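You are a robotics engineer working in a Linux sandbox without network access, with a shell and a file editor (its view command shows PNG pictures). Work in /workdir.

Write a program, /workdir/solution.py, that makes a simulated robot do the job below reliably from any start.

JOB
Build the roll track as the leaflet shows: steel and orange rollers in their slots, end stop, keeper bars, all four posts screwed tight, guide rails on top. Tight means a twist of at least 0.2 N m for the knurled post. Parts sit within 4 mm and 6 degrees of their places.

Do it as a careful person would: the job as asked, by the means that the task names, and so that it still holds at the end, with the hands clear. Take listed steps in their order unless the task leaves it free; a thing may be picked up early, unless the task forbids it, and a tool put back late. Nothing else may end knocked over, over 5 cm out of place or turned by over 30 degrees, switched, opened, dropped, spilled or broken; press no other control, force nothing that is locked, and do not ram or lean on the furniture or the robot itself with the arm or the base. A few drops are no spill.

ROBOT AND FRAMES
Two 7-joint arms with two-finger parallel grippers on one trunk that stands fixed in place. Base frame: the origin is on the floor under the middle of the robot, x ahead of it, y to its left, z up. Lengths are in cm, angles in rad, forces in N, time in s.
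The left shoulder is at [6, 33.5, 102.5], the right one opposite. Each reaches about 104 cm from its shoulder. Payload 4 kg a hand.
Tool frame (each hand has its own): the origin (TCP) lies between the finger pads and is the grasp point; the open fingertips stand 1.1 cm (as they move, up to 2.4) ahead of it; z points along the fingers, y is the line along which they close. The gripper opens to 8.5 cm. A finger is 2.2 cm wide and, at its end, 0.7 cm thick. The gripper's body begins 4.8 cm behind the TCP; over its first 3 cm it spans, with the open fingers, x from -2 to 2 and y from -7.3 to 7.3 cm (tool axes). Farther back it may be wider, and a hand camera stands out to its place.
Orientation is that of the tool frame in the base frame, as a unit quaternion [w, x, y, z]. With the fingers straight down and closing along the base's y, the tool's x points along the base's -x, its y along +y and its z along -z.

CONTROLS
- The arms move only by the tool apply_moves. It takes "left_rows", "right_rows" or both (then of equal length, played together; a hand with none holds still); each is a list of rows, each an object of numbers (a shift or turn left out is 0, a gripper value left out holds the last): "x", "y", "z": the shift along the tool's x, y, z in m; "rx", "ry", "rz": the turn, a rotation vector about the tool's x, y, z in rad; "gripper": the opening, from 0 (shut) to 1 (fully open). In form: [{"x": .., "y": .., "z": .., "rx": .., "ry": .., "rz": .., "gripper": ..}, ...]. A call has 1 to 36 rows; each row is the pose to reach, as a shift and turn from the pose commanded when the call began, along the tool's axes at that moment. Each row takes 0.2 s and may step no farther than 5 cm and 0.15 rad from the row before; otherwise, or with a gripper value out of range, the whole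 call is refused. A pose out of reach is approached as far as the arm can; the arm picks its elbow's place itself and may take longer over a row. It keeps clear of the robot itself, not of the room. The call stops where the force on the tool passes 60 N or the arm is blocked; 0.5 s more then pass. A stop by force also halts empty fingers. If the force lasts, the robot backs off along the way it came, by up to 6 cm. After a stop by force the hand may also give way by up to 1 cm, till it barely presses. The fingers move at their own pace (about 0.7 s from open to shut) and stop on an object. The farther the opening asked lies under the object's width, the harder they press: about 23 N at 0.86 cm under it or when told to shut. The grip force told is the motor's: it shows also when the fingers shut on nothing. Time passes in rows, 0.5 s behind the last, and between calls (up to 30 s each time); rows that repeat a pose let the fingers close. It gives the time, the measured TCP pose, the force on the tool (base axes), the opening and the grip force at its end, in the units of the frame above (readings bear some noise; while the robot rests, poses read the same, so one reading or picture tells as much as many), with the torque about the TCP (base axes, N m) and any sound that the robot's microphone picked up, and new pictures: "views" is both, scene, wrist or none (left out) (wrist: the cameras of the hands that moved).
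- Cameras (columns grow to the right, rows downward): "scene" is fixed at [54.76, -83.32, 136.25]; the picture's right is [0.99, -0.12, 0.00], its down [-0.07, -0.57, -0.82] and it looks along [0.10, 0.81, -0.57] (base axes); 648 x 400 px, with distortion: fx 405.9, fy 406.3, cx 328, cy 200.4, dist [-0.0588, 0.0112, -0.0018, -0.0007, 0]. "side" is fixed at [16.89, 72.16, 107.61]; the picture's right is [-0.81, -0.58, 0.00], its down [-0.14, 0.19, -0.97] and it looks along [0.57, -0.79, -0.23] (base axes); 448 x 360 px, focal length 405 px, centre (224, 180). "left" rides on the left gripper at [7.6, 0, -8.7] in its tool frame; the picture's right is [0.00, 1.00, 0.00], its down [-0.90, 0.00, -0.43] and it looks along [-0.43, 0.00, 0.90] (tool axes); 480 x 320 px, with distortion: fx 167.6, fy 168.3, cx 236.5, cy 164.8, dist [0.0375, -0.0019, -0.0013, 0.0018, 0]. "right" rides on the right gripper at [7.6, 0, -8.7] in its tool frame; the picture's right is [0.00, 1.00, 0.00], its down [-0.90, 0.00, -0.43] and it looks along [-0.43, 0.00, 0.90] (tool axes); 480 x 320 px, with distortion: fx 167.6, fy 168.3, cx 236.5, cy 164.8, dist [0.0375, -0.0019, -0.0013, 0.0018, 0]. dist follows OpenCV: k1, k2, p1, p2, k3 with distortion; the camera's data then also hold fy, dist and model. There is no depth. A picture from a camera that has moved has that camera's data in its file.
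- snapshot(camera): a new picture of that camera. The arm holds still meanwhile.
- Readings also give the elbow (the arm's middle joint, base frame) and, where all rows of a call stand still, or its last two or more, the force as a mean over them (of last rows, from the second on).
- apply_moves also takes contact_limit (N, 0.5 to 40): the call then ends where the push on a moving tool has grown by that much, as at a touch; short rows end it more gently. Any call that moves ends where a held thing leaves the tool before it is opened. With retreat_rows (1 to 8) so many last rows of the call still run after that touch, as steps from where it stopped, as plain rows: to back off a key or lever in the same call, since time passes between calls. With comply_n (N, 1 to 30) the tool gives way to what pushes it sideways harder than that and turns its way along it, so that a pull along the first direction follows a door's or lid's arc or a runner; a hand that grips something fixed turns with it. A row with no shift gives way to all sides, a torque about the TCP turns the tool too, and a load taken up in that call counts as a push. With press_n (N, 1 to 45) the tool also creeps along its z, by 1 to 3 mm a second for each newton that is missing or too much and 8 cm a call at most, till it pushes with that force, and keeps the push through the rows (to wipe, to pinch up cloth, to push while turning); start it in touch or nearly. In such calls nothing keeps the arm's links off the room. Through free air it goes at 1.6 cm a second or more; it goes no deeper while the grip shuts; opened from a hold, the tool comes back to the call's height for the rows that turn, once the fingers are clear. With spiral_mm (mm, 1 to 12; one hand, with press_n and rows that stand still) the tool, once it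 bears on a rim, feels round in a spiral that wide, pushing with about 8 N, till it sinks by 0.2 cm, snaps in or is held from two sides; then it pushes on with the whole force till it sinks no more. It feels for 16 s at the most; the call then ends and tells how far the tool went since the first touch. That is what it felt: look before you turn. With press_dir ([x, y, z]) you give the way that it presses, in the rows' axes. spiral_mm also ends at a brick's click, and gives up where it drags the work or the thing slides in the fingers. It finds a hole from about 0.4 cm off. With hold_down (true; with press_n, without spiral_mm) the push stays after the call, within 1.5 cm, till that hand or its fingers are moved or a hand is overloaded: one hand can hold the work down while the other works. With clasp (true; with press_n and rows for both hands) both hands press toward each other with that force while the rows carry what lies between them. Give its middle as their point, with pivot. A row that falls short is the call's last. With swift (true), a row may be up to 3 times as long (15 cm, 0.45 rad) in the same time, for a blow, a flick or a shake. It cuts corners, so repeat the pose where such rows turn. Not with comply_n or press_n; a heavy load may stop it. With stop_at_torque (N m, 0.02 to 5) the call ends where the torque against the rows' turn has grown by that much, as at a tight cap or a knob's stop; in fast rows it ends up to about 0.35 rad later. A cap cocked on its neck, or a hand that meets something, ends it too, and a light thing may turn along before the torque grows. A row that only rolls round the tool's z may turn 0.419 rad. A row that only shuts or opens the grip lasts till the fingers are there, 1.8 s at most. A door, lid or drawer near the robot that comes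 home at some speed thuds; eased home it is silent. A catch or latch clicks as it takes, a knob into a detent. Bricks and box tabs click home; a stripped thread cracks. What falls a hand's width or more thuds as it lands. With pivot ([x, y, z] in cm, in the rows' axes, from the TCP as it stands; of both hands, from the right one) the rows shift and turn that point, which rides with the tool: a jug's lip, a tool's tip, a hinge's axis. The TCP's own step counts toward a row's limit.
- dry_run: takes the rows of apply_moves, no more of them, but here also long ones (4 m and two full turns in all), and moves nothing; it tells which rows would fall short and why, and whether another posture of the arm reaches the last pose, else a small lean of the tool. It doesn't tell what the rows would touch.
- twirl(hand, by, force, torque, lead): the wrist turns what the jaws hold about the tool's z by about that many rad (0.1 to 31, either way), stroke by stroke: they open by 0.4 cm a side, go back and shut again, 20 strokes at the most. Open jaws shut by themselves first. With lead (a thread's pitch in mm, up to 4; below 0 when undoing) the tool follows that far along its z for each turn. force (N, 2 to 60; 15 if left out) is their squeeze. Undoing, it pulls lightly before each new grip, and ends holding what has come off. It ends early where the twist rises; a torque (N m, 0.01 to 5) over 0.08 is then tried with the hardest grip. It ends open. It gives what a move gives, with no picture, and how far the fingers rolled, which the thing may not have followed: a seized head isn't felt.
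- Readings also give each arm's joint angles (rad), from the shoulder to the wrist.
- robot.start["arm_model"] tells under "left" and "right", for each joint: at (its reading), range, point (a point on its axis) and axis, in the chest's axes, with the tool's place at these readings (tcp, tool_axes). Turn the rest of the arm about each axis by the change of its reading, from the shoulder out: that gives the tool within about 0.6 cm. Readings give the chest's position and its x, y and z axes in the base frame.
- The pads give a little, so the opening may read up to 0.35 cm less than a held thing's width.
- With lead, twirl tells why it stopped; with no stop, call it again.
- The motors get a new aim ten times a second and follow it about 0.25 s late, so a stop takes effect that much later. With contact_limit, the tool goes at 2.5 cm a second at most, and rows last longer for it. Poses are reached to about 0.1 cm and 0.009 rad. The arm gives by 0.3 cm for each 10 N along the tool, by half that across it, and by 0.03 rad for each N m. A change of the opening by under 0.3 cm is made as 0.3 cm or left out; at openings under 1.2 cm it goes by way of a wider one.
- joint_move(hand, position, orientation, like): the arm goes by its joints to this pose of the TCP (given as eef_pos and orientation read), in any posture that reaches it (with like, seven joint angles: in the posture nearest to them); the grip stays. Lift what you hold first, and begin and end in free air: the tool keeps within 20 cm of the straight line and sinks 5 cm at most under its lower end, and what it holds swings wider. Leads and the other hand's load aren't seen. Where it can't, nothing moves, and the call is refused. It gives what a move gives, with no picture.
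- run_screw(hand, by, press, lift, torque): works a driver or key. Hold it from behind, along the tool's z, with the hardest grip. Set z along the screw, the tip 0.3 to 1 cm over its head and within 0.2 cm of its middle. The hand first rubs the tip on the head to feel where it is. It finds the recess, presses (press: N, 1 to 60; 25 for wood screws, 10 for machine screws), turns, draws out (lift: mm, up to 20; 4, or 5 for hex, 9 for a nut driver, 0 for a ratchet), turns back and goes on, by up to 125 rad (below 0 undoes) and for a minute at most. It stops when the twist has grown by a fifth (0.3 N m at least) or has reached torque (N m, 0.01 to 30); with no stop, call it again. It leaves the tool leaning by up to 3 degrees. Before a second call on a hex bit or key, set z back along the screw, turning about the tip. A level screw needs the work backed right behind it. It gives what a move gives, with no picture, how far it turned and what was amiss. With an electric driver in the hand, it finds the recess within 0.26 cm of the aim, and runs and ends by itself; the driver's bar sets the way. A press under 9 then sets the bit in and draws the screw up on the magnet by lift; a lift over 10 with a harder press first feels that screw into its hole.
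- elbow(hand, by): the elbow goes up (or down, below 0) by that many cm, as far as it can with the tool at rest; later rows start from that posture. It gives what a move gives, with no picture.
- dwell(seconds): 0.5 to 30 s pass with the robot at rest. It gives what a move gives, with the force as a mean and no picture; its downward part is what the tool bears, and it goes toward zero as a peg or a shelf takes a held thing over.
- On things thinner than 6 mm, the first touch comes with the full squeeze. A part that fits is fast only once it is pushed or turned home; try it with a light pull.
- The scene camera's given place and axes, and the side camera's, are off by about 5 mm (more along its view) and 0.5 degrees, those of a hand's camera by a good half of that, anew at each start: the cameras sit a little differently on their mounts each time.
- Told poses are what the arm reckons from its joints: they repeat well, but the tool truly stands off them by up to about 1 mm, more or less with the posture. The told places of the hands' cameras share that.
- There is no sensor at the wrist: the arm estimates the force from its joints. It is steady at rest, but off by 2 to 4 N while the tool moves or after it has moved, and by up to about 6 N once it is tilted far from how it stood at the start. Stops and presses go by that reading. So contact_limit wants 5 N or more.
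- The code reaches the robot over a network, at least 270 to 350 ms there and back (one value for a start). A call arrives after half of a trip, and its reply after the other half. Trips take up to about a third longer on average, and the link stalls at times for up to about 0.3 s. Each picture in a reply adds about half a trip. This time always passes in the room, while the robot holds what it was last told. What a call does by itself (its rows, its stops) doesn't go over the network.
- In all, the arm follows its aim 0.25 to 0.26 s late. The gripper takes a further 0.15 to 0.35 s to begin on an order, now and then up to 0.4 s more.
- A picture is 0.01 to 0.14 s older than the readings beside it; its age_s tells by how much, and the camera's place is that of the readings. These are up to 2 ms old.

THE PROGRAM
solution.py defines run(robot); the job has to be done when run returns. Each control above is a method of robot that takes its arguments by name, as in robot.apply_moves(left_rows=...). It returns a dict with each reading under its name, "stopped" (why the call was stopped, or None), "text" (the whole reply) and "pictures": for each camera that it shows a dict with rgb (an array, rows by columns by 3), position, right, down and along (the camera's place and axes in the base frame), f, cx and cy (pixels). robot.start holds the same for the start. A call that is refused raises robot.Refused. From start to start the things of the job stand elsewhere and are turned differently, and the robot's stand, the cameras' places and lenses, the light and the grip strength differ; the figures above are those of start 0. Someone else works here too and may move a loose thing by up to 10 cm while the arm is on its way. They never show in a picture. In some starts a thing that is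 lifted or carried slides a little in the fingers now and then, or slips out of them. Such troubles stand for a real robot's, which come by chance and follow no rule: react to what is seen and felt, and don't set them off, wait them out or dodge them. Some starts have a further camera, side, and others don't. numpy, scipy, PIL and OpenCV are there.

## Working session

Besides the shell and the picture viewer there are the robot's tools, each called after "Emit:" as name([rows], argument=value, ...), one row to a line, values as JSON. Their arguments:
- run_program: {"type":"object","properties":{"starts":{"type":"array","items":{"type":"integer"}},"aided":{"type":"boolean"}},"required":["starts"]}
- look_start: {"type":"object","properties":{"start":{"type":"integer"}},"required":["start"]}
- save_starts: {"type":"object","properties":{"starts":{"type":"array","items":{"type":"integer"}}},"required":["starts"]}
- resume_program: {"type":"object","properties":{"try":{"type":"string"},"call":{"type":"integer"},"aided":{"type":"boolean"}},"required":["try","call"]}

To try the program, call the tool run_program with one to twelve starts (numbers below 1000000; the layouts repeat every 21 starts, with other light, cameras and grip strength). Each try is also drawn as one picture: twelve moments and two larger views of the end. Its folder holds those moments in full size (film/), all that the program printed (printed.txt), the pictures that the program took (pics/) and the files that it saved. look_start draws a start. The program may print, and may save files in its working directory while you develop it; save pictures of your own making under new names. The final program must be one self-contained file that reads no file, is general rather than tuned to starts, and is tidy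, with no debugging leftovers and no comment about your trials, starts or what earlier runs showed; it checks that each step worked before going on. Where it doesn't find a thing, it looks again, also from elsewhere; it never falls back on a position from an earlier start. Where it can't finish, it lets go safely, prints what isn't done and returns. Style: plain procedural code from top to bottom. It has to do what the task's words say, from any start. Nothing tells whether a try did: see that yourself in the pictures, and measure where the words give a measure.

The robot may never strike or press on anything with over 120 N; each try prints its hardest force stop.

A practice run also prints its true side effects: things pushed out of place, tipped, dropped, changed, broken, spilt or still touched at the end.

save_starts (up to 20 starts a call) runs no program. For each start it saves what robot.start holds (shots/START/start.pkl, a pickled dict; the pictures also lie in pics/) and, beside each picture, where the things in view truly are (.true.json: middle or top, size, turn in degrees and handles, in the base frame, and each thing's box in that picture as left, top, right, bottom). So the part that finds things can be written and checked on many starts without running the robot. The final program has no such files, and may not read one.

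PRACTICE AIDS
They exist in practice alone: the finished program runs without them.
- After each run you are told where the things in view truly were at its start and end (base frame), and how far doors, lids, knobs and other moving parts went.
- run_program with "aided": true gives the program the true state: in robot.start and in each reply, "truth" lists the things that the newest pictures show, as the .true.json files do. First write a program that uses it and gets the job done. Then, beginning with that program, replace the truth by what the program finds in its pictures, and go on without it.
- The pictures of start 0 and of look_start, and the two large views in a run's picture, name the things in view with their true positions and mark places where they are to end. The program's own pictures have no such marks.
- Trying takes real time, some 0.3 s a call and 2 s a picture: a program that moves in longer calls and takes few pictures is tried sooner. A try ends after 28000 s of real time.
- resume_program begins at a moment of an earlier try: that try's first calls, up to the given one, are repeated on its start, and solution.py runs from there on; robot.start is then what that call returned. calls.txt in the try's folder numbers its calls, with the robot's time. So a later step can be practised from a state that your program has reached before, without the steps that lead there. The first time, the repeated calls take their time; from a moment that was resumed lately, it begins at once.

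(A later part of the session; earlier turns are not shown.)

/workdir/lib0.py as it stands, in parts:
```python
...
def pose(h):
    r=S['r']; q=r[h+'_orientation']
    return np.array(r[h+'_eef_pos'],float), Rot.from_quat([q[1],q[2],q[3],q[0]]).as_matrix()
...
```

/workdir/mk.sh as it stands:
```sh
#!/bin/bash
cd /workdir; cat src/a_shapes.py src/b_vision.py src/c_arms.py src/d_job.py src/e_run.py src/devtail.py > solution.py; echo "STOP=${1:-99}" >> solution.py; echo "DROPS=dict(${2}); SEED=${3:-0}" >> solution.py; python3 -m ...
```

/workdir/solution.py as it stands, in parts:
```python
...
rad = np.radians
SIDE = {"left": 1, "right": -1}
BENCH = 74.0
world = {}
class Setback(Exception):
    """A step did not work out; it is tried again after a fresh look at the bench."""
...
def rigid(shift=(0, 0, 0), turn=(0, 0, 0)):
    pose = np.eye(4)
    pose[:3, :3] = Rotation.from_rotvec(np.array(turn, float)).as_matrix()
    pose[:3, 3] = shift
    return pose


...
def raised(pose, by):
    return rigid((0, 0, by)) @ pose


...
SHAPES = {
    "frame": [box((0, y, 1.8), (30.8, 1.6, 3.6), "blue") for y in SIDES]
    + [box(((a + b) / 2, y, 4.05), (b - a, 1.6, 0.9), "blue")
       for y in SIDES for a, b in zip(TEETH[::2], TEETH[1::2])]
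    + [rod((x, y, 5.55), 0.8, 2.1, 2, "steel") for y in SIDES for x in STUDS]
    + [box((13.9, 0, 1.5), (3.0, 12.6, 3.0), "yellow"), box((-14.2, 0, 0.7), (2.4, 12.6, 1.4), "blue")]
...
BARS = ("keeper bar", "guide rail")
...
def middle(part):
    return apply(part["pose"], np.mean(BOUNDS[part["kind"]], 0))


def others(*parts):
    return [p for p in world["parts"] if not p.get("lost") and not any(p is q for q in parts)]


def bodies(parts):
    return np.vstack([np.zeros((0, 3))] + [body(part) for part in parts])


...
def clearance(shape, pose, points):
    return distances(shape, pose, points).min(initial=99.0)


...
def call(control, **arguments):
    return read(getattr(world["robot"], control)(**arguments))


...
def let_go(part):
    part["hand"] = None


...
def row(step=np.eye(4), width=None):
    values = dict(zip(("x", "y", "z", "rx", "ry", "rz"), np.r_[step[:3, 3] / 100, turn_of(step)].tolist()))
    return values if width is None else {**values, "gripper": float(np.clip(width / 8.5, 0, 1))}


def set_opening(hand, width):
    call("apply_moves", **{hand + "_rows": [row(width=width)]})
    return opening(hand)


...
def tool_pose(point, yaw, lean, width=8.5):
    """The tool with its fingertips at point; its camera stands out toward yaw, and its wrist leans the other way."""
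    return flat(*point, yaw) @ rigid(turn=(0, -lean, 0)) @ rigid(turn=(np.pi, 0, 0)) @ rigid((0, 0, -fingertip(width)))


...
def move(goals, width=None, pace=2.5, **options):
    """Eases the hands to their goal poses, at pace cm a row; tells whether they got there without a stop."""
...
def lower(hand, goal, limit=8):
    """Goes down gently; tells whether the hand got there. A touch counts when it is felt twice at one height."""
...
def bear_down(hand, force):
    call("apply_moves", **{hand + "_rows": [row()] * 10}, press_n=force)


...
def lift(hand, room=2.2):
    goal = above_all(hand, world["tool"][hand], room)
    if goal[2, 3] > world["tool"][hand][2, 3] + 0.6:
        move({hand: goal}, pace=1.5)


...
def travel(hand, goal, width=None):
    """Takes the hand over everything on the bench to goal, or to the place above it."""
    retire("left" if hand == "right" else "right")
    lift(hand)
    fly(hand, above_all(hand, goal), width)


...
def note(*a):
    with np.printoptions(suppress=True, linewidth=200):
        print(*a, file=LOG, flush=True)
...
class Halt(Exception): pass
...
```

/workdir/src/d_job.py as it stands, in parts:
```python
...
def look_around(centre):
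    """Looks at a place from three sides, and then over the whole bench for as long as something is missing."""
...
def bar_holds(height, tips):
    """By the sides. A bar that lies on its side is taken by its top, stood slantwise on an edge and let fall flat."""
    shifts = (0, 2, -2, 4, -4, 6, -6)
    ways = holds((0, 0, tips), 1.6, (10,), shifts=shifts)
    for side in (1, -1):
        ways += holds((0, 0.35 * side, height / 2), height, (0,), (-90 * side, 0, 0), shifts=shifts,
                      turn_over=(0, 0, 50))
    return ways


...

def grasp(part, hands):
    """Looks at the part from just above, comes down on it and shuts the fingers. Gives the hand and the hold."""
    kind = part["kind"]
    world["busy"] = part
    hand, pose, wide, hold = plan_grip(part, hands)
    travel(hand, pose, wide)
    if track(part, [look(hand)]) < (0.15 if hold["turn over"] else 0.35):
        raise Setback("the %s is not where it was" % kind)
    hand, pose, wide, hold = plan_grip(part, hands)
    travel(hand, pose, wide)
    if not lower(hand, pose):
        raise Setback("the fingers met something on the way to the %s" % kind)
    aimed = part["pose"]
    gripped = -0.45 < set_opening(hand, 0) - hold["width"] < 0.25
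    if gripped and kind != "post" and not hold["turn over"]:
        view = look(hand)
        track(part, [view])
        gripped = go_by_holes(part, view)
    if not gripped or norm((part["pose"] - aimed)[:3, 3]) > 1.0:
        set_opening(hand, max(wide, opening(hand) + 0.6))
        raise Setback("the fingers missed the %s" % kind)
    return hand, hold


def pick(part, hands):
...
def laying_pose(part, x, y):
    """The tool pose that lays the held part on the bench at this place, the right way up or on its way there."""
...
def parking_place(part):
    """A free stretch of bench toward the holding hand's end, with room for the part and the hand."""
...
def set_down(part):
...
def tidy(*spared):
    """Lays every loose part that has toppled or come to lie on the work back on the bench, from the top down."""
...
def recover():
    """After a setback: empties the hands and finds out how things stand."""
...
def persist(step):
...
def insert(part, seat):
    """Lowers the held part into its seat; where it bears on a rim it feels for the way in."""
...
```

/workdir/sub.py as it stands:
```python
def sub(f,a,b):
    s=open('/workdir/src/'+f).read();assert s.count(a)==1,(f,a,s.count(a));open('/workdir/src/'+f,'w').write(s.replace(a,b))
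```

```bash
cd /workdir; cp -r src src_v3; cat > /tmp/ed.py <<'EOF'
import sys; sys.path.insert(0,'/workdir')
from sub import sub
f='d_job.py'
sub(f,'turn_over=(0, 0, 50))','turn_over=(0, 0, -50))')
sub(f,'''def grasp(part, hands):
''','''def drag_clear(part, hand, pose):
    """Drags a bar away from what lies close beside it, with the shut fingertips pressed on its top."""
    around = bodies(others(part))
    gaps = {by: clearance(SHAPES[part["kind"]], rigid(by * pose[:3, 1]) @ part["pose"], around) for by in (0, 3, -3)}
    note("drag", gaps)
    if gaps[0] < 1.5:
        move({hand: raised(world["tool"][hand], 2)})
        set_opening(hand, 0)
        lower(hand, pose)
        bear_down(hand, 15)
        steps = np.linspace(0.1, 1, 10) * max((3, -3), key=gaps.get)
        call("apply_moves", **{hand + "_rows": [row(rigid((0, step, 0))) for step in steps]}, press_n=15)


def grasp(part, hands):
''')
sub(f,'''    if not lower(hand, pose):
        raise Setback("the fingers met''','''    if not lower(hand, pose):
        if kind in BARS:
            drag_clear(part, hand, pose)
        raise Setback("the fingers met''')
EOF
cat sub.py; python3 /tmp/ed.py
cat > exp3.py <<'EOF'

def build():
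    rng = np.random.default_rng(int(abs(world['home'][0, 3]) * 100))
    bars = [p for p in world['parts'] if p['kind'] in BARS]
    s = 1 if rng.random() < .5 else -1
    bars = sorted([p for p in bars if middle(p)[1] * s > 0], key=lambda p: middle(p)[0])
    rail = [p for p in bars if p['kind'] == 'guide rail'][0]
    def park():
        for p in bars:
            if abs(middle(p)[1]) < 25: pick(p, SIDE); set_down(p)
    persist(park)
    def crowd():
        a, b = sorted(bars, key=lambda p: abs(middle(p)[1]))
        hand = 'left' if s > 0 else 'right'
        m = middle(a); gap = rng.uniform(0.0, 0.7)
        start = tool_pose((m[0], m[1] - s * 3, BENCH + 0.35), 0, rad(10), 0)
        travel(hand, start, 0); lower(hand, start)
        move({hand: tool_pose((m[0], middle(b)[1] - s * (1.6 + gap + 0.8 + 0.7), BENCH + 0.35), 0, rad(10), 0)}, pace=0.5)
        move({hand: rigid((0, -s * 0.7, 0)) @ world['tool'][hand]}); lift(hand)
        a['pose'] = rigid((0, middle(b)[1] - s * (1.6 + gap) - m[1], 0)) @ a['pose']; world['busy'] = a
        look_around(middle(a)); note('CROWDED', middle(a).round(2), middle(b).round(2))
    persist(crowd)
    p = bars[int(rng.random() * 2)]
    def take():
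        pick(p, SIDE); set_down(p); note('TAKEN')
    persist(take)
    for cycle in range(20):
        if world['robot'].n > 230: break
        p = rail
        def drop():
            tidy()
            hand = pick(p, SIDE)
            p['hold'] = {**p['hold'], 'turn over': (0, 10, -rng.uniform(64, 74))}
            x, y = parking_place(p)
            travel(hand, laying_pose(p, x, y)); lower(hand, laying_pose(p, x, y), 6)
            let_go(p); set_opening(hand, 4); move({hand: world["tool"][hand] @ rigid((0, 0, -4))}); lift(hand)
        def fix():
            recover(); note('DROPPED', p['kind'], 'SIDE' if p['pose'][2, 2] < .9 else 'flat')
        persist(drop); persist(fix); persist(tidy)
    raise Halt()
EOF
./mk.sh; cat exp3.py >> solution.py; python3 -m py_compile solution.py
```

```text
def sub(f,a,b):
    s=open('/workdir/src/'+f).read();assert s.count(a)==1,(f,a,s.count(a));open('/workdir/src/'+f,'w').write(s.replace(a,b))
```

Emit:
run_program(starts=[104,109,113,114,103,107])

```text
start 104: the program ran to its end; ended at 614 s after 232 calls; force stops 0; side effects: none; picture: runs/030_start104/film.png
truly, at the start (base frame, cm): track frame middle [75.1, 0.9, 77.3], turned -79.0 degrees; steel roller middle [74.6, 24.9, 76.4], turned -105.0 degrees; steel roller middle [77.1, -31.6, 76.4], turned -84.0 degrees; rubber brake roller middle [78.3, 38.4, 76.4], turned -105.0 degrees; steel roller middle [76.4, -24.6, 76.4], turned -84.0 degrees; rubber brake roller middle [76.4, 31.6, 76.4], turned -105.0 degrees; end stop middle [71.2, -38.4, 76.5], turned -98.0 degrees; keeper bar middle [60.1, 16.1, 74.4], turned -93.0 degrees; guide rail middle [55.1, 12.2, 74.6], turned -90.0 degrees; keeper bar middle [60.7, -13.9, 74.4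], turned -85.0 degrees; guide rail middle [55.7, -14.9, 74.6], turned -90.0 degrees; knurled post middle [55.6, 34.8, 77.0], turned -71.0 degrees; knurled post middle [55.9, -31.9, 77.0], turned -81.0 degrees; knurled post middle [63.0, 37.0, 77.0], turned -106.0 degrees; knurled post middle [62.2, -33.2, 77.0], turned -113.0 degrees; short roller rack middle [76.7, -27.9, 74.5], turned -84.0 degrees
truly, at the end (base frame, cm): track frame middle [75.1, 0.9, 77.3], turned -79.0 degrees; steel roller middle [74.6, 24.9, 76.4], turned -105.0 degrees; steel roller middle [77.1, -31.6, 76.4], turned -84.0 degrees; rubber brake roller middle [78.3, 38.4, 76.4], turned -105.0 degrees; steel roller middle [76.4, -24.6, 76.4], turned -84.0 degrees; rubber brake roller middle [76.4, 31.6, 76.4], turned -105.0 degrees; end stop middle [71.2, -38.4, 76.5], turned -98.0 degrees; keeper bar middle [65.9, 56.0, 74.4], turned 0.0 degrees; guide rail middle [66.0, 61.1, 74.6], turned 7.0 degrees; keeper bar middle [60.7, -13.9, 74.4], turned -85.0 degrees; guide rail middle [55.7, -14.9, 74.6], turned -90.0 degrees; knurled post middle [55.6, 34.8, 77.0], turned -71.0 degrees; knurled post middle [55.9, -31.9, 77.0], turned -81.0 degrees; knurled post middle [63.0, 37.0, 77.0], turned -106.0 degrees; knurled post middle [62.2, -33.2, 77.0], turned -113.0 degrees; long roller rack middle [76.5, 31.8, 74.5], turned -105.0 degrees
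Setback: the fingers met something on the way to the keeper bar.
Setback: the fingers missed the keeper bar.

start 109: the program ran to its end; ended at 628 s after 239 calls; force stops 0; side effects: none; picture: runs/030_start109/film.png
truly, at the start (base frame, cm): track frame middle [71.9, -0.2, 77.3], turned -91.0 degrees; steel roller middle [74.5, 22.0, 76.4], turned -99.0 degrees; steel roller middle [77.4, -28.9, 76.4], turned -78.0 degrees; rubber brake roller middle [76.7, 35.8, 76.4], turned -99.0 degrees; steel roller middle [75.9, -22.1, 76.4], turned -78.0 degrees; rubber brake roller middle [75.6, 28.9, 76.4], turned -99.0 degrees; end stop middle [86.8, -39.6, 76.5], turned -121.0 degrees; keeper bar middle [61.0, 14.5, 74.4], turned -90.0 degrees; guide rail middle [56.7, 13.2, 74.6], turned -85.0 degrees; keeper bar middle [60.6, -16.2, 74.4], turned -91.0 degrees; guide rail middle [55.7, -14.8, 74.6], turned -90.0 degrees; knurled post middle [57.6, 33.2, 77.0], turned -70.0 degrees; knurled post middle [63.2, -37.7, 77.0], turned -94.0 degrees; knurled post middle [62.8, 36.7, 77.0], turned -91.0 degrees; knurled post middle [58.2, -32.4, 77.0], turned -123.0 degrees
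truly, at the end (base frame, cm): track frame middle [71.9, -0.2, 77.3], turned -91.0 degrees; steel roller middle [74.5, 22.0, 76.4], turned -99.0 degrees; steel roller middle [77.4, -28.9, 76.4], turned -78.0 degrees; rubber brake roller middle [76.7, 35.8, 76.4], turned -99.0 degrees; steel roller middle [75.9, -22.1, 76.4], turned -78.0 degrees; rubber brake roller middle [75.6, 28.9, 76.4], turned -99.0 degrees; end stop middle [86.8, -39.6, 76.5], turned -121.0 degrees; keeper bar middle [61.0, 14.5, 74.4], turned -90.0 degrees; guide rail middle [56.7, 13.2, 74.6], turned -85.0 degrees; keeper bar middle [66.1, -59.3, 74.4], turned -176.0 degrees; guide rail middle [68.0, -50.0, 74.6], turned 176.0 degrees; knurled post middle [57.6, 33.2, 77.0], turned -70.0 degrees; knurled post middle [63.2, -37.7, 77.0], turned -94.0 degrees; knurled post middle [62.8, 36.7, 77.0], turned -91.0 degrees; knurled post middle [58.2, -32.4, 77.0], turned -123.0 degrees; long roller rack middle [75.6, 29.1, 74.5], turned -99.0 degrees
Setback: the fingers met something on the way to the guide rail.

start 113: the program ran to its end; ended at 697 s after 263 calls; force stops 0; side effects: none; picture: runs/030_start113/film.png
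truly, at the start (base frame, cm): track frame middle [73.3, 1.1, 77.3], turned -95.0 degrees; steel roller middle [73.6, 24.5, 76.4], turned -110.0 degrees; steel roller middle [71.9, -26.9, 76.4], turned -95.0 degrees; rubber brake roller middle [78.3, 37.7, 76.4], turned -110.0 degrees; steel roller middle [72.5, -20.0, 76.4], turned -95.0 degrees; rubber brake roller middle [75.9, 31.1, 76.4], turned -110.0 degrees; end stop middle [75.9, -36.3, 76.5], turned -111.0 degrees; keeper bar middle [60.6, 15.7, 74.4], turned -88.0 degrees; guide rail middle [54.0, 14.9, 74.6], turned -91.0 degrees; keeper bar middle [59.7, -12.1, 74.4], turned -91.0 degrees; guide rail middle [54.2, -14.3, 74.6], turned -88.0 degrees; knurled post middle [54.9, 35.0, 77.0], turned -76.0 degrees; knurled post middle [58.2, -35.1, 77.0], turned -71.0 degrees; knurled post middle [63.4, 32.1, 77.0], turned -104.0 degrees; knurled post middle [66.2, -35.5, 77.0], turned -94.0 degrees; short roller rack middle [72.2, -23.3, 74.5], turned -95.0 degrees
truly, at the end (base frame, cm): track frame middle [73.3, 1.1, 77.3], turned -95.0 degrees; steel roller middle [73.6, 24.5, 76.4], turned -110.0 degrees; steel roller middle [71.9, -26.9, 76.4], turned -95.0 degrees; rubber brake roller middle [78.3, 37.7, 76.4], turned -110.0 degrees; steel roller middle [72.5, -20.0, 76.4], turned -95.0 degrees; rubber brake roller middle [75.9, 31.1, 76.4], turned -110.0 degrees; end stop middle [75.9, -36.3, 76.5], turned -111.0 degrees; keeper bar middle [66.3, 59.2, 74.4], turned -2.0 degrees; guide rail middle [65.9, 53.0, 74.6], turned 0.0 degrees; keeper bar middle [59.7, -12.1, 74.4], turned -91.0 degrees; guide rail middle [54.2, -14.3, 74.6], turned -88.0 degrees; knurled post middle [54.9, 35.0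, 77.0], turned -76.0 degrees; knurled post middle [58.2, -35.1, 77.0], turned -71.0 degrees; knurled post middle [63.4, 32.1, 77.0], turned -104.0 degrees; knurled post middle [66.2, -35.5, 77.0], turned -94.0 degrees; long roller rack middle [76.0, 31.2, 74.5], turned -110.0 degrees

start 114: the program ran to its end; ended at 597 s after 205 calls; force stops 0; side effects: trk rail a on the floor; picture: runs/030_start114/film.png
truly, at the start (base frame, cm): track frame middle [77.8, 0.0, 77.3], turned -80.0 degrees; steel roller middle [75.8, 23.8, 76.4], turned -94.0 degrees; steel roller middle [76.1, -31.2, 76.4], turned -84.0 degrees; rubber brake roller middle [76.8, 37.8, 76.4], turned -94.0 degrees; steel roller middle [75.4, -24.2, 76.4], turned -84.0 degrees; rubber brake roller middle [76.3, 30.8, 76.4], turned -94.0 degrees; end stop middle [72.0, -40.3, 76.5], turned -87.0 degrees; keeper bar middle [61.5, 12.3, 74.4], turned -92.0 degrees; guide rail middle [56.2, 17.5, 74.6], turned -87.0 degrees; keeper bar middle [63.3, -15.3, 74.4], turned -89.0 degrees; guide rail middle [55.0, -15.9, 74.6], turned -93.0 degrees; knurled post middle [57.4, 36.1, 77.0], turned -79.0 degrees; knurled post middle [56.7, -33.5, 77.0], turned -90.0 degrees; knurled post middle [62.4, 30.6, 77.0], turned -94.0 degrees; knurled post middle [61.4, -36.6, 77.0], turned -100.0 degrees; long roller rack middle [76.3, 30.9, 74.5], turned -94.0 degrees
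truly, at the end (base frame, cm): track frame middle [77.8, 0.0, 77.3], turned -80.0 degrees; steel roller middle [75.8, 23.8, 76.4], turned -94.0 degrees; steel roller middle [76.1, -31.2, 76.4], turned -84.0 degrees; rubber brake roller middle [76.8, 37.8, 76.4], turned -94.0 degrees; steel roller middle [75.4, -24.2, 76.4], turned -84.0 degrees; rubber brake roller middle [76.3, 30.8, 76.4], turned -94.0 degrees; end stop middle [72.0, -40.3, 76.5], turned -87.0 degrees; keeper bar middle [66.2, 59.1, 74.4], turned 0.0 degrees; guide rail middle [18.4, 83.6, 0.6], turned 168.0 degrees; keeper bar middle [63.3, -15.3, 74.4], turned -89.0 degrees; guide rail middle [55.0, -15.9, 74.6], turned -93.0 degrees; knurled post middle [57.4, 36.1, 77.0], turned -79.0 degrees; knurled post middle [56.7, -33.5, 77.0], turned -90.0 degrees; knurled post middle [62.4, 30.6, 77.0], turned -94.0 degrees; knurled post middle [61.4, -36.6, 77.0], turned -100.0 degrees; long roller rack middle [76.3, 30.9, 74.5], turned -94.0 degrees
Setback: the fingers met something on the way to the guide rail.
Stopped: the guide rail was not found. Not done: steel roller, steel roller, steel roller, orange roller, orange roller, end stop, keeper bar, keeper bar, post, post, post, post, guide rail, guide rail.

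start 103: the program ran to its end; ended at 425 s after 155 calls; force stops 0; side effects: none; picture: runs/030_start103/film.png
truly, at the start (base frame, cm): track frame middle [72.6, -0.7, 77.3], turned -88.0 degrees; steel roller middle [75.9, 21.2, 76.4], turned -101.0 degrees; steel roller middle [79.1, -30.7, 76.4], turned -83.0 degrees; rubber brake roller middle [78.6, 34.9, 76.4], turned -101.0 degrees; steel roller middle [78.3, -23.7, 76.4], turned -83.0 degrees; rubber brake roller middle [77.2, 28.0, 76.4], turned -101.0 degrees; end stop middle [70.5, -40.9, 76.5], turned -124.0 degrees; keeper bar middle [60.3, 15.8, 74.4], turned -93.0 degrees; guide rail middle [55.8, 12.4, 74.6], turned -88.0 degrees; keeper bar middle [60.6, -11.8, 74.4], turned -94.0 degrees; guide rail middle [55.7, -15.2, 74.6], turned -92.0 degrees; knurled post middle [57.0, 33.8, 77.0], turned -119.0 degrees; knurled post middle [58.3, -34.0, 77.0], turned -81.0 degrees; knurled post middle [65.2, 32.6, 77.0], turned -72.0 degrees; knurled post middle [66.6, -21.3, 77.0], turned -100.0 degrees; long roller rack middle [77.3, 28.2, 74.5], turned -101.0 degrees
truly, at the end (base frame, cm): track frame middle [72.6, -0.7, 77.3], turned -88.0 degrees; steel roller middle [75.9, 21.2, 76.4], turned -101.0 degrees; steel roller middle [79.1, -30.7, 76.4], turned -83.0 degrees; rubber brake roller middle [78.6, 34.9, 76.4], turned -101.0 degrees; steel roller middle [63.9, -53.6, 75.8], turned 86.0 degrees; rubber brake roller middle [77.2, 28.0, 76.4], turned -101.0 degrees; end stop middle [70.5, -40.9, 76.5], turned -124.0 degrees; keeper bar middle [60.3, 15.8, 74.4], turned -93.0 degrees; guide rail middle [55.8, 12.4, 74.6], turned -88.0 degrees; keeper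 bar middle [66.2, -59.5, 74.4], turned 180.0 degrees; guide rail middle [67.9, -57.6, 75.0], turned 178.0 degrees; knurled post middle [57.0, 33.8, 77.0], turned -119.0 degrees; knurled post middle [58.3, -34.0, 77.0], turned -81.0 degrees; knurled post middle [65.2, 32.6, 77.0], turned -72.0 degrees; knurled post middle [66.6, -21.3, 77.0], turned -100.0 degrees; long roller rack middle [77.3, 28.2, 74.5], turned -101.0 degrees
Setback: the fingers met something on the way to the guide rail.
Setback: the guide rail does not yet lie as it should.
Stopped: the guide rail is out of reach. Not done: steel roller, steel roller, steel roller, orange roller, orange roller, end stop, keeper bar, keeper bar, post, post, post, post, guide rail, guide rail.

start 107: the program ran to its end; ended at 621 s after 239 calls; force stops 0; side effects: none; picture: runs/030_start107/film.png
truly, at the start (base frame, cm): track frame middle [76.3, -0.2, 77.3], turned -82.0 degrees; steel roller middle [76.7, 22.1, 76.4], turned -92.0 degrees; steel roller middle [76.3, -28.8, 76.4], turned -99.0 degrees; rubber brake roller middle [77.1, 36.1, 76.4], turned -92.0 degrees; steel roller middle [77.4, -21.9, 76.4], turned -99.0 degrees; rubber brake roller middle [76.9, 29.1, 76.4], turned -92.0 degrees; end stop middle [73.4, -36.7, 76.5], turned -100.0 degrees; keeper bar middle [61.0, 15.1, 74.4], turned -86.0 degrees; guide rail middle [55.3, 17.8, 74.6], turned -83.0 degrees; keeper bar middle [62.0, -15.1, 74.4], turned -98.0 degrees; guide rail middle [54.1, -11.7, 74.6], turned -88.0 degrees; knurled post middle [66.0, 22.1, 77.0], turned -89.0 degrees; knurled post middle [57.3, -36.0, 77.0], turned -105.0 degrees; knurled post middle [64.1, 35.7, 77.0], turned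 -92.0 degrees; knurled post middle [64.3, -36.5, 77.0], turned -59.0 degrees
truly, at the end (base frame, cm): track frame middle [76.3, -0.2, 77.3], turned -82.0 degrees; steel roller middle [76.7, 22.1, 76.4], turned -92.0 degrees; steel roller middle [76.3, -28.8, 76.4], turned -99.0 degrees; rubber brake roller middle [77.1, 36.1, 76.4], turned -92.0 degrees; steel roller middle [77.4, -21.9, 76.4], turned -99.0 degrees; rubber brake roller middle [76.9, 29.1, 76.4], turned -92.0 degrees; end stop middle [73.4, -36.7, 76.5], turned -100.0 degrees; keeper bar middle [61.0, 15.1, 74.4], turned -86.0 degrees; guide rail middle [55.3, 17.8, 74.6], turned -83.0 degrees; keeper bar middle [66.2, -56.1, 74.4], turned -178.0 degrees; guide rail middle [67.9, -61.2, 74.6], turned 174.0 degrees; knurled post middle [66.0, 22.1, 77.0], turned -89.0 degrees; knurled post middle [57.3, -36.0, 77.0], turned -105.0 degrees; knurled post middle [64.1, 35.7, 77.0], turned -92.0 degrees; knurled post middle [64.3, -36.5, 77.0], turned -59.0 degrees; long roller rack middle [76.9, 29.3, 74.5], turned -92.0 degrees
Setback: the fingers met something on the way to the guide rail.
Setback: the guide rail does not yet lie as it should.
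```

```bash
cd /workdir; for r in runs/030_*; do echo == $r; grep -E "DROPPED|SETBACK|CROWDED|TAKEN|drag|reach|plan.*\(0" $r/log.txt | cut -c1-170; done
```

```text
== runs/030_start103
drag {0: np.float64(2.31439508887538), 3: np.float64(-0.4105490617778529), -3: np.float64(2.55942729560012)}
SETBACK the fingers met something on the way to the guide rail
CROWDED [ 66.01 -59.09  74.45] [ 65.98 -61.    74.6 ]
TAKEN
DROPPED guide rail flat
DROPPED guide rail SIDE
plan guide rail right -1.76 2.8 [ 67.59 -62.87  77.66] -4 (0, 0, -50)
plan guide rail right -1.76 2.8 [ 67.62 -62.91  77.66] -4 (0, 0, -50)
SETBACK the guide rail does not yet lie as it should
== runs/030_start104
CROWDED [66.12 59.4  74.45] [66.03 61.28 74.6 ]
drag {0: np.float64(0.06296520164317765), 3: np.float64(3.0584872553523033), -3: np.float64(-0.39686108555726207)}
SETBACK the fingers met something on the way to the keeper bar
SETBACK the fingers missed the keeper bar
TAKEN
DROPPED guide rail flat
DROPPED guide rail flat
DROPPED guide rail flat
DROPPED guide rail flat
DROPPED guide rail flat
DROPPED guide rail flat
DROPPED guide rail flat
== runs/030_start107
CROWDED [ 66.29 -56.55  74.45] [ 66.07 -58.42  74.61]
drag {0: np.float64(0.03594839403587424), 3: np.float64(3.0359483940358816), -3: np.float64(-0.44747252838156726)}
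SETBACK the fingers met something on the way to the guide rail
TAKEN
DROPPED guide rail flat
DROPPED guide rail SIDE
plan guide rail right -1.72 2.8 [ 68.07 -60.19  77.71] -7 (0, 0, -50)
plan guide rail right -1.72 2.8 [ 68.04 -60.22  77.71] -7 (0, 0, -50)
SETBACK the guide rail does not yet lie as it should
DROPPED guide rail flat
DROPPED guide rail flat
DROPPED guide rail flat
DROPPED guide rail flat
DROPPED guide rail flat
== runs/030_start109
CROWDED [ 66.24 -59.49  74.46] [ 66.16 -61.32  74.61]
drag {0: np.float64(0.005714703886451344), 3: np.float64(3.0057147038864658), -3: np.float64(-0.44414470161073893)}
SETBACK the fingers met something on the way to the guide rail
TAKEN
DROPPED guide rail flat
DROPPED guide rail flat
DROPPED guide rail flat
DROPPED guide rail flat
DROPPED guide rail flat
DROPPED guide rail flat
DROPPED guide rail flat
DROPPED guide rail flat
== runs/030_start113
CROWDED [66.15 58.79 74.45] [65.93 61.02 74.6 ]
TAKEN
DROPPED guide rail flat
DROPPED guide rail flat
DROPPED guide rail flat
DROPPED guide rail flat
DROPPED guide rail flat
DROPPED guide rail flat
DROPPED guide rail flat
DROPPED guide rail flat
== runs/030_start114
CROWDED [65.97 59.16 74.45] [65.95 61.08 74.6 ]
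drag {0: np.float64(0.2779533332202717), 3: np.float64(-0.45125158375896035), -3: np.float64(3.277953333220286)}
SETBACK the fingers met something on the way to the guide rail
TAKEN
DROPPED guide rail flat
DROPPED guide rail flat
DROPPED guide rail flat
DROPPED guide rail flat
```

```bash
cd /workdir; tail -75 runs/030_start103/log.txt | grep -vE "^track (orange|post|end|frame)" | cut -c1-200
```

```text
track guide rail 0.98 [0.01 0.   0.  ] -0.01
DROPPED guide rail flat
== step 6 tidy ['steel roller'] after call 115
== step 7 drop ['steel roller'] after call 115
plan guide rail right -1.75 3.2 [ 64.81 -63.79  76.83] -9 None
 #116 322s apply_moves  r n19 [64.84, -63.91, 85.4] F[1.9, 0.4, 0.5] w3.24 T-0.18 J0.5,0.7 
 #117 323s apply_moves {'views': 'wrist'} r n1 [64.83, -63.87, 85.33] F[1.2, 0.1, 0.3] w3.24 T-0.21 J0.5,0.7 
track guide rail 0.97 [0.03 0.   0.  ] -0.05
plan guide rail right -1.75 3.2 [ 64.84 -63.79  76.83] -9 None
 #118 325s apply_moves  r n2 [64.81, -63.73, 85.33] F[1.5, 0.4, 0.6] w3.24 T-0.07 J0.5,0.7 
 #119 329s apply_moves {'contact_limit': 8} r n17 [64.84, -63.86, 76.84] F[1.8, 0.6, 0.5] w3.24 T-0.11 J0.5,0.7 
 #120 331s apply_moves  r n1 [64.85, -63.87, 76.88] F[1.7, 0.5, 0.6] w1.59 T-0.11 J0.5,0.7 
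 #121 332s apply_moves {'views': 'wrist'} r n1 [64.85, -63.87, 76.88] F[1.7, 0.6, 0.6] w1.59 T-0.11 J0.5,0.7 
track guide rail 0.92 [ 0.01 -0.13  0.  ] -0.36
holes guide rail 16 0.77 0.77 0.0
 #122 333s apply_moves {'contact_limit': 15} r n3 [64.82, -63.83, 77.84] F[0.7, 1.7, -1.7] w1.59 T-0.22 J0.5,0.7 
 #123 336s apply_moves  r n6 [64.84, -63.82, 85.75] F[1.8, 1.4, -1.2] w1.59 T-0.21 J0.5,0.6 
 #124 340s apply_moves  r n13 [67.89, -57.77, 88.05] F[-2.3, -0.5, 2.6] w1.59 T0.14 J1.3,-0.2 
 #125 344s apply_moves {'contact_limit': 6} r n18 [67.85, -57.85, 79.35] F[-0.9, 2.4, 5.7] w1.59 T0.0 J1.3,-0.3 
 #126 346s apply_moves  r n1 [67.61, -58.34, 80.37] F[-4.7, -2.8, 18.0] w3.81 T0.07 J1.3,-0.3 
 #127 347s apply_moves  r n2 [67.57, -54.16, 80.85] F[1.0, -2.0, 5.9] w3.99 T-0.14 J1.3,-0.3 
 #128 349s apply_moves  r n6 [67.63, -54.16, 88.35] F[-1.9, 0.0, 1.5] w3.96 T0.0 J1.3,-0.2 
== step 8 fix ['steel roller'] after call 128
 #129 352s apply_moves  r n13 [59.72, -32.05, 95.04] F[0.9, 1.1, 0.6] w8.52 T-0.21 J0.7,0.4 
 #130 353s apply_moves {'views': 'wrist'} r n1 [59.76, -32.01, 95.01] F[1.7, 0.6, 0.1] w8.52 T-0.2 J0.7,0.4 
 #131 356s apply_moves  r n8 [51.63, -50.0, 94.95] F[1.0, 1.8, 0.5] w8.52 T-0.39 J0.7,1.0 
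 #132 357s apply_moves {'views': 'wrist'} r n1 [51.63, -49.98, 94.95] F[1.0, 2.0, 0.2] w8.52 T-0.4 J0.7,1.0 
 #133 362s apply_moves  r n17 [61.97, -58.26, 95.03] F[2.6, 1.7, 0.6] w8.52 T0.1 J0.3,2.2 
 #134 363s apply_moves {'views': 'wrist'} r n1 [61.97, -58.25, 95.04] F[2.6, 1.6, 0.6] w8.52 T0.09 J0.3,2.2 
find guide rail 62 2.01 [ 67.57 -62.95  74.91] [ 0.    1.   -0.03] 176
track steel roller 0.61 [-0.21  2.57  0.  ] -0.49
track steel roller 0.59 [ 0.02 -0.19 -0.  ] -1.31
track keeper bar 0.86 [-0.   -0.06  0.  ] -0.05
track guide rail 0.98 [0. 0. 0.] 0.01
DROPPED guide rail SIDE
== step 9 tidy ['steel roller'] after call 134
plan guide rail right -1.76 2.8 [ 67.59 -62.87  77.66] -4 (0, 0, -50)
 #135 377s apply_moves  r n18 [67.64, -62.88, 85.14] F[1.7, 1.5, 0.5] w2.79 T0.01 J0.7,0.6 
 #136 378s apply_moves {'views': 'wrist'} r n1 [67.62, -62.87, 85.17] F[1.3, 1.0, 0.2] w2.79 T0.0 J0.7,0.6 
track guide rail 0.96 [ 0.03 -0.04  0.  ] -0.09
plan guide rail right -1.76 2.8 [ 67.62 -62.91  77.66] -4 (0, 0, -50)
 #137 379s apply_moves  r n2 [67.62, -62.85, 85.28] F[1.9, 1.0, -0.3] w2.79 T-0.01 J0.7,0.6 
 #138 383s apply_moves {'contact_limit': 8} r n16 [67.57, -62.93, 77.62] F[2.0, 0.8, 1.8] w2.79 T-0.2 J0.7,0.6 
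 #139 385s apply_moves  r n1 [67.59, -62.93, 77.67] F[1.9, 1.0, 2.2] w1.20 T-0.18 J0.7,0.6 
 #140 386s apply_moves {'contact_limit': 15} r n3 [67.54, -62.9, 78.63] F[1.3, 0.2, -1.3] w1.20 T-0.08 J0.7,0.6 
 #141 389s apply_moves  r n6 [67.6, -62.88, 86.49] F[1.7, 0.7, -2.3] w1.20 T-0.23 J0.7,0.6 
 #142 392s apply_moves  r n10 [67.93, -51.9, 85.57] F[-0.5, 0.1, 1.9] w1.20 T-0.1 J1.1,0.1 
 #143 393s apply_moves {'views': 'wrist'} r n1 [67.92, -51.91, 85.56] F[-0.5, 0.0, 2.1] w1.20 T-0.12 J1.1,0.1 
grip guide rail 0.79 0.93 [0.   0.05 0.01] loose 0.88 [-0.    0.05  0.3 ] 0.5
 #144 397s apply_moves {'contact_limit': 6} r n18 [67.94, -51.89, 80.32] F[0.3, -0.2, 2.6] w1.20 T-0.26 J1.1,0.1 stopped in row 13 (right hand): the forc
 #145 398s apply_moves {'contact_limit': 6} r n8 [68.03, -51.94, 80.34] F[-1.2, 0.2, 3.3] w1.20 T0.17 J1.1,0.1 stopped in row 3 (right hand): the force
 #146 400s apply_moves  r n1 [67.96, -51.87, 80.24] F[-0.3, -0.9, 3.4] w1.80 T0.0 J1.1,0.1 
 #147 402s apply_moves  r n5 [67.94, -49.52, 82.22] F[-0.7, -0.6, 1.6] w1.80 T-0.18 J1.1,0.1 
 #148 403s apply_moves  r n2 [68.0, -49.5, 85.12] F[-0.5, 0.8, 2.0] w1.80 T-0.12 J1.1,0.1 
SETBACK the guide rail does not yet lie as it should
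 #149 406s apply_moves  r n10 [59.74, -32.06, 94.99] F[1.6, -0.5, -0.8] w8.52 T-0.22 J0.8,0.5 
 #150 407s apply_moves {'views': 'wrist'} r n1 [59.77, -32.09, 94.96] F[1.6, -0.6, -0.9] w8.52 T-0.22 J0.8,0.5 
 #151 409s apply_moves  r n8 [51.74, -50.02, 94.88] F[1.6, 2.1, 0.0] w8.52 T-0.27 J0.8,1.0 
 #152 410s apply_moves {'views': 'wrist'} r n1 [51.74, -50.02, 94.87] F[1.3, 2.2, 0.1] w8.52 T-0.25 J0.8,1.0 
 #153 415s apply_moves  r n17 [62.03, -58.12, 94.96] F[2.4, 1.3, -0.6] w8.52 T-0.06 J0.3,2.2 
 #154 416s apply_moves {'views': 'wrist'} r n1 [62.01, -58.13, 94.96] F[2.4, 1.3, -0.4] w8.52 T-0.07 J0.3,2.2 
find guide rail 62 2.18 [ 67.83 -57.65  75.07] [-0.01 -0.66  0.75] -2
track steel roller 0.64 [0.   0.01 0.  ] 0.01
track steel roller 0.58 [-0.   -0.01 -0.  ] -0.25
track keeper bar 0.97 [0.01 0.01 0.  ] -0.09
track guide rail 0.96 [0. 0. 0.] -0.01
 #155 425s apply_moves  r n9 [47.82, -42.22, 99.11] F[2.0, 0.3, 0.9] w8.52 T-0.16 J0.6,1.4 
```

```bash
cd /workdir; grep -vE "^track (orange|post|end|frame)" runs/030_start114/log.txt | awk '/== step 1[3-9]/{f=1} f' | cut -c1-200 | head -60; echo; grep -n -A16 "^drag" runs/030_start104/log.txt | cut -c1-200;  grep -n -B10 "fingers missed" runs/030_start104/log.txt | cut -c1-200
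```

```text
== step 13 drop ['steel roller'] after call 144
plan guide rail left -1.7 3.2 [67.65 60.7  77.65] 23 None
 #145 412s apply_moves  l n21 [67.66, 60.65, 85.38] F[0.6, -2.3, -1.3] w3.16 T0.11 J0.8,0.4 
 #146 414s apply_moves {'views': 'wrist'} l n1 [67.65, 60.67, 85.4] F[0.7, -2.2, -1.3] w3.16 T0.11 J0.8,0.4 
track guide rail 0.94 [0.05 0.02 0.  ] 0.04
plan guide rail left -1.7 3.2 [67.7  60.73 77.65] 23 None
 #147 415s apply_moves  l n2 [67.69, 60.73, 85.31] F[1.0, 0.2, -1.6] w3.16 T0.12 J0.8,0.4 
 #148 419s apply_moves {'contact_limit': 8} l n16 [67.69, 60.76, 77.55] F[1.2, -1.0, -0.5] w3.16 T-0.04 J0.7,0.5 
 #149 421s apply_moves  l n1 [67.71, 60.76, 77.6] F[1.2, -1.1, -0.3] w1.64 T-0.01 J0.7,0.5 
 #150 422s apply_moves {'views': 'wrist'} l n1 [67.71, 60.76, 77.6] F[1.3, -0.9, -0.2] w1.64 T-0.02 J0.7,0.5 
track guide rail 0.85 [-0.01  0.04  0.  ] -0.18
holes guide rail 16 0.84 0.84 0.0
 #151 424s apply_moves {'contact_limit': 15} l n3 [67.68, 60.75, 78.71] F[0.5, 1.2, -2.9] w1.64 T-0.17 J0.7,0.5 
 #152 426s apply_moves  l n6 [67.71, 60.74, 86.42] F[1.8, -0.9, -3.2] w1.64 T-0.08 J0.8,0.4 
 #153 430s apply_moves  l n14 [67.83, 54.97, 87.64] F[2.6, -1.3, 2.1] w1.64 T0.42 J1.4,-0.0 
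 #154 434s apply_moves {'contact_limit': 6} l n18 [67.87, 55.06, 78.89] F[3.6, -0.2, 1.1] w1.64 T0.46 J1.3,-0.1 
 #155 436s apply_moves  l n1 [67.87, 55.01, 78.92] F[4.1, -0.3, 1.9] w4.00 T0.48 J1.3,-0.1 
 #156 437s apply_moves  l n2 [67.52, 51.37, 80.53] F[2.4, -1.3, 1.3] w4.00 T0.32 J1.3,-0.2 
 #157 439s apply_moves  l n5 [67.53, 51.31, 87.59] F[4.5, -3.0, 2.9] w4.00 T0.64 J1.4,-0.1 
== step 14 fix ['steel roller'] after call 157
 #158 443s apply_moves  l n13 [59.84, 31.97, 94.97] F[0.3, 1.9, -0.9] w8.48 T-0.06 J0.9,0.6 
 #159 444s apply_moves {'views': 'wrist'} l n1 [59.84, 31.97, 94.97] F[0.5, 1.9, -0.9] w8.48 T-0.04 J0.9,0.6 
 #160 446s apply_moves  l n8 [51.6, 50.07, 94.87] F[2.1, -2.3, -0.9] w8.48 T0.14 J0.9,1.1 
 #161 447s apply_moves {'views': 'wrist'} l n1 [51.61, 49.97, 94.85] F[2.1, -2.1, -1.2] w8.48 T0.19 J0.9,1.1 
 #162 452s apply_moves  l n17 [62.0, 58.34, 94.97] F[0.4, -3.2, -3.6] w8.48 T-0.08 J0.4,2.3 
 #163 453s apply_moves {'views': 'wrist'} l n1 [62.01, 58.33, 95.02] F[0.4, -3.2, -3.7] w8.48 T-0.08 J0.4,2.3 
find guide rail 62 2.19 [68.12 56.5  74.6 ] [-0.  0.  1.] 3
track steel roller 0.6 [-0.02  0.   -0.  ] -0.13
track keeper bar 0.97 [ 0.02 -0.04  0.  ] -0.11
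track guide rail 0.95 [-0.  0.  0.] -0.01
DROPPED guide rail flat
== step 15 tidy ['steel roller'] after call 163
== step 16 drop ['steel roller'] after call 163
plan guide rail left -1.06 2.6 [61.71 56.18 76.82] 3 None
 #164 464s apply_moves  l n18 [61.64, 56.12, 85.39] F[2.1, -0.6, -1.1] w2.60 T-0.1 J0.8,0.9 
 #165 465s apply_moves {'views': 'wrist'} l n1 [61.66, 56.15, 85.4] F[2.1, -0.7, -1.0] w2.60 T-0.1 J0.8,0.9 
track guide rail 0.89 [0.01 0.   0.  ] 0.06
plan guide rail left -1.07 2.6 [61.71 56.17 76.82] 3 None
 #166 466s apply_moves  l n2 [61.7, 56.22, 85.25] F[0.7, 0.1, -2.9] w2.60 T-0.09 J0.8,0.9 
 #167 470s apply_moves {'contact_limit': 8} l n17 [61.68, 56.15, 76.87] F[1.0, -1.9, -1.5] w2.60 T-0.07 J0.7,1.0 
 #168 472s apply_moves  l n1 [61.68, 56.14, 76.89] F[1.1, -1.4, -1.5] w1.60 T-0.13 J0.7,1.0 
 #169 473s apply_moves {'views': 'wrist'} l n1 [61.68, 56.13, 76.89] F[2.0, -2.0, -0.6] w1.60 T-0.09 J0.7,1.0 
track guide rail 0.69 [-0.02 -0.04  0.  ] -0.09
holes guide rail 16 0.81 0.81 0.0
 #170 475s apply_moves {'contact_limit': 15} l n3 [61.76, 56.15, 77.87] F[1.9, -1.7, -1.8] w1.60 T0.05 J0.8,1.0 
 #171 478s apply_moves  l n6 [61.72, 56.07, 85.67] F[0.9, -2.0, -1.2] w1.60 T-0.22 J0.8,0.9 
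 #172 481s apply_moves  l n13 [61.99, 57.85, 88.34] F[4.1, -1.2, 2.0] w1.60 T0.54 J1.5,0.1 
 #173 486s apply_moves {'contact_limit': 6} l n18 [62.0, 57.78, 79.46] F[1.8, -2.2, 5.9] w1.60 T0.19 J1.5,0.0 
 #174 487s apply_moves  l n1 [61.99, 57.78, 79.49] F[1.6, -2.3, 6.3] w4.00 T0.17 J1.5,0.0 
 #175 488s apply_moves  l n2 [61.63, 54.01, 80.79] F[4.4, -1.6, 2.9] w4.00 T0.82 J1.5,-0.0 
 #176 491s apply_moves  l n6 [61.76, 54.02, 89.63] F[3.6, -1.2, 4.2] w4.00 T0.44 J1.6,0.1 
== step 17 fix ['steel roller'] after call 176
 #177 494s apply_moves  l n14 [59.67, 32.03, 94.98] F[1.8, -0.1, -0.2] w8.52 T0.01 J1.1,0.7 
 #178 495s apply_moves {'views': 'wrist'} l n1 [59.68, 32.05, 94.96] F[1.8, -0.1, -0.2] w8.52 T0.03 J1.1,0.7 
 #179 498s apply_moves  l n8 [51.71, 49.92, 94.8] F[2.6, -1.6, 0.0] w8.52 T-0.01 J1.1,1.2 
 #180 499s apply_moves {'views': 'wrist'} l n1 [51.74, 49.97, 94.84] F[2.8, -1.9, -1.5] w8.52 T-0.07 J1.1,1.2 
 #181 504s apply_moves  l n17 [61.98, 58.31, 94.96] F[1.2, -2.2, -3.3] w8.52 T-0.1 J0.6,2.3 
 #182 505s apply_moves {'views': 'wrist'} l n1 [61.98, 58.29, 94.95] F[1.0, -2.1, -3.5] w8.52 T-0.13 J0.6,2.3 
find guide rail 2 1.1 [68.05 60.93 79.46] [0.12 0.93 0.35] 9
track steel roller 0.62 [ 0.    0.01 -0.  ] -0.04

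109:drag {0: np.float64(0.06296520164317765), 3: np.float64(3.0584872553523033), -3: np.float64(-0.39686108555726207)}
110- #60 172s apply_moves  l n2 [61.59, 59.65, 79.67] F[0.5, 0.0, 1.7] w3.19 T0.05 J0.1,0.7 
111- #61 174s apply_moves  l n1 [61.64, 59.65, 79.68] F[0.6, 0.2, 1.8] w0.00 T0.04 J0.1,0.7 
112- #62 176s apply_moves {'contact_limit': 8} l n6 [61.72, 59.64, 77.53] F[0.0, -0.3, 1.4] w0.00 T0.0 J0.1,0.7 stopped in row 6 (left hand): the force 
113- #63 178s apply_moves {'contact_limit': 8} l n2 [61.72, 59.64, 77.53] F[0.3, -0.5, 0.9] w0.00 T-0.01 J0.1,0.7 stopped in row 2 (left hand): the force 
114- #64 180s apply_moves {'press_n': 15} l n10 [61.88, 59.72, 77.49] F[-4.9, -1.7, 14.4] w0.00 T0.01 J0.1,0.7 
115- #65 183s apply_moves {'press_n': 15} l n10 [62.13, 56.88, 77.5] F[0.2, 2.5, 14.9] w0.00 T0.01 J0.1,0.6 
116-SETBACK the fingers met something on the way to the keeper bar
117- #66 185s apply_moves  l n6 [61.8, 56.7, 84.32] F[0.2, 0.9, 0.1] w0.00 T-0.07 J0.1,0.6 
118- #67 188s apply_moves  l n11 [57.65, 31.98, 95.01] F[1.4, -0.6, 2.4] w8.47 T0.02 J0.2,0.1 
119- #68 189s apply_moves {'views': 'wrist'} l n1 [57.66, 32.01, 94.98] F[1.2, -0.5, 2.2] w8.47 T0.01 J0.2,0.1 
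120- #69 192s apply_moves  l n8 [49.72, 49.99, 94.97] F[0.7, -0.7, 1.8] w8.47 T0.09 J0.1,0.7 
121- #70 193s apply_moves {'views': 'wrist'} l n1 [49.75, 49.96, 94.95] F[0.7, -0.7, 1.8] w8.47 T0.09 J0.1,0.7 
122- #71 197s apply_moves  l n17 [61.98, 58.28, 94.87] F[-1.6, 1.2, 0.7] w8.47 T0.08 J-0.2,2.0 
123- #72 198s apply_moves {'views': 'wrist'} l n1 [61.96, 58.29, 94.91] F[-1.3, 0.9, 0.4] w8.47 T0.06 J-0.2,2.0 
124-find keeper bar 62 2.51 [66.22 57.01 74.45] [0. 0. 1.] 4
125-track steel roller 0.73 [0.01 0.01 0.  ] 0.11
131-track post 0.91 [-0.  0.  0.] 0.03
132-plan keeper bar left -1.69 3.2 [65.8  56.98 76.76] 4 None
133- #73 209s apply_moves  l n18 [65.77, 57.08, 85.35] F[-0.4, -1.0, 0.2] w3.24 T0.01 J0.2,0.5 
134- #74 210s apply_moves {'views': 'wrist'} l n1 [65.76, 57.08, 85.42] F[-0.6, -0.4, 0.3] w3.24 T-0.04 J0.2,0.5 
135-track keeper bar 0.97 [-0.07  0.03 -0.  ] -0.01
136-plan keeper bar left -1.7 3.2 [65.73 57.02 76.76] 4 None
137- #75 211s apply_moves  l n2 [65.74, 56.98, 85.41] F[-0.4, -0.1, 0.5] w3.24 T-0.06 J0.2,0.5 
138- #76 216s apply_moves {'contact_limit': 8} l n18 [65.74, 57.03, 76.71] F[-0.7, -0.2, 1.3] w3.24 T0.05 J0.2,0.6 
139- #77 217s apply_moves  l n1 [65.75, 57.04, 76.71] F[-0.6, -0.3, 1.4] w0.00 T0.06 J0.2,0.6 
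140- #78 219s apply_moves  l n1 [65.75, 57.04, 76.71] F[-0.8, -0.3, 1.4] w3.19 T0.05 J0.2,0.6 
141:SETBACK the fingers missed the keeper bar
```

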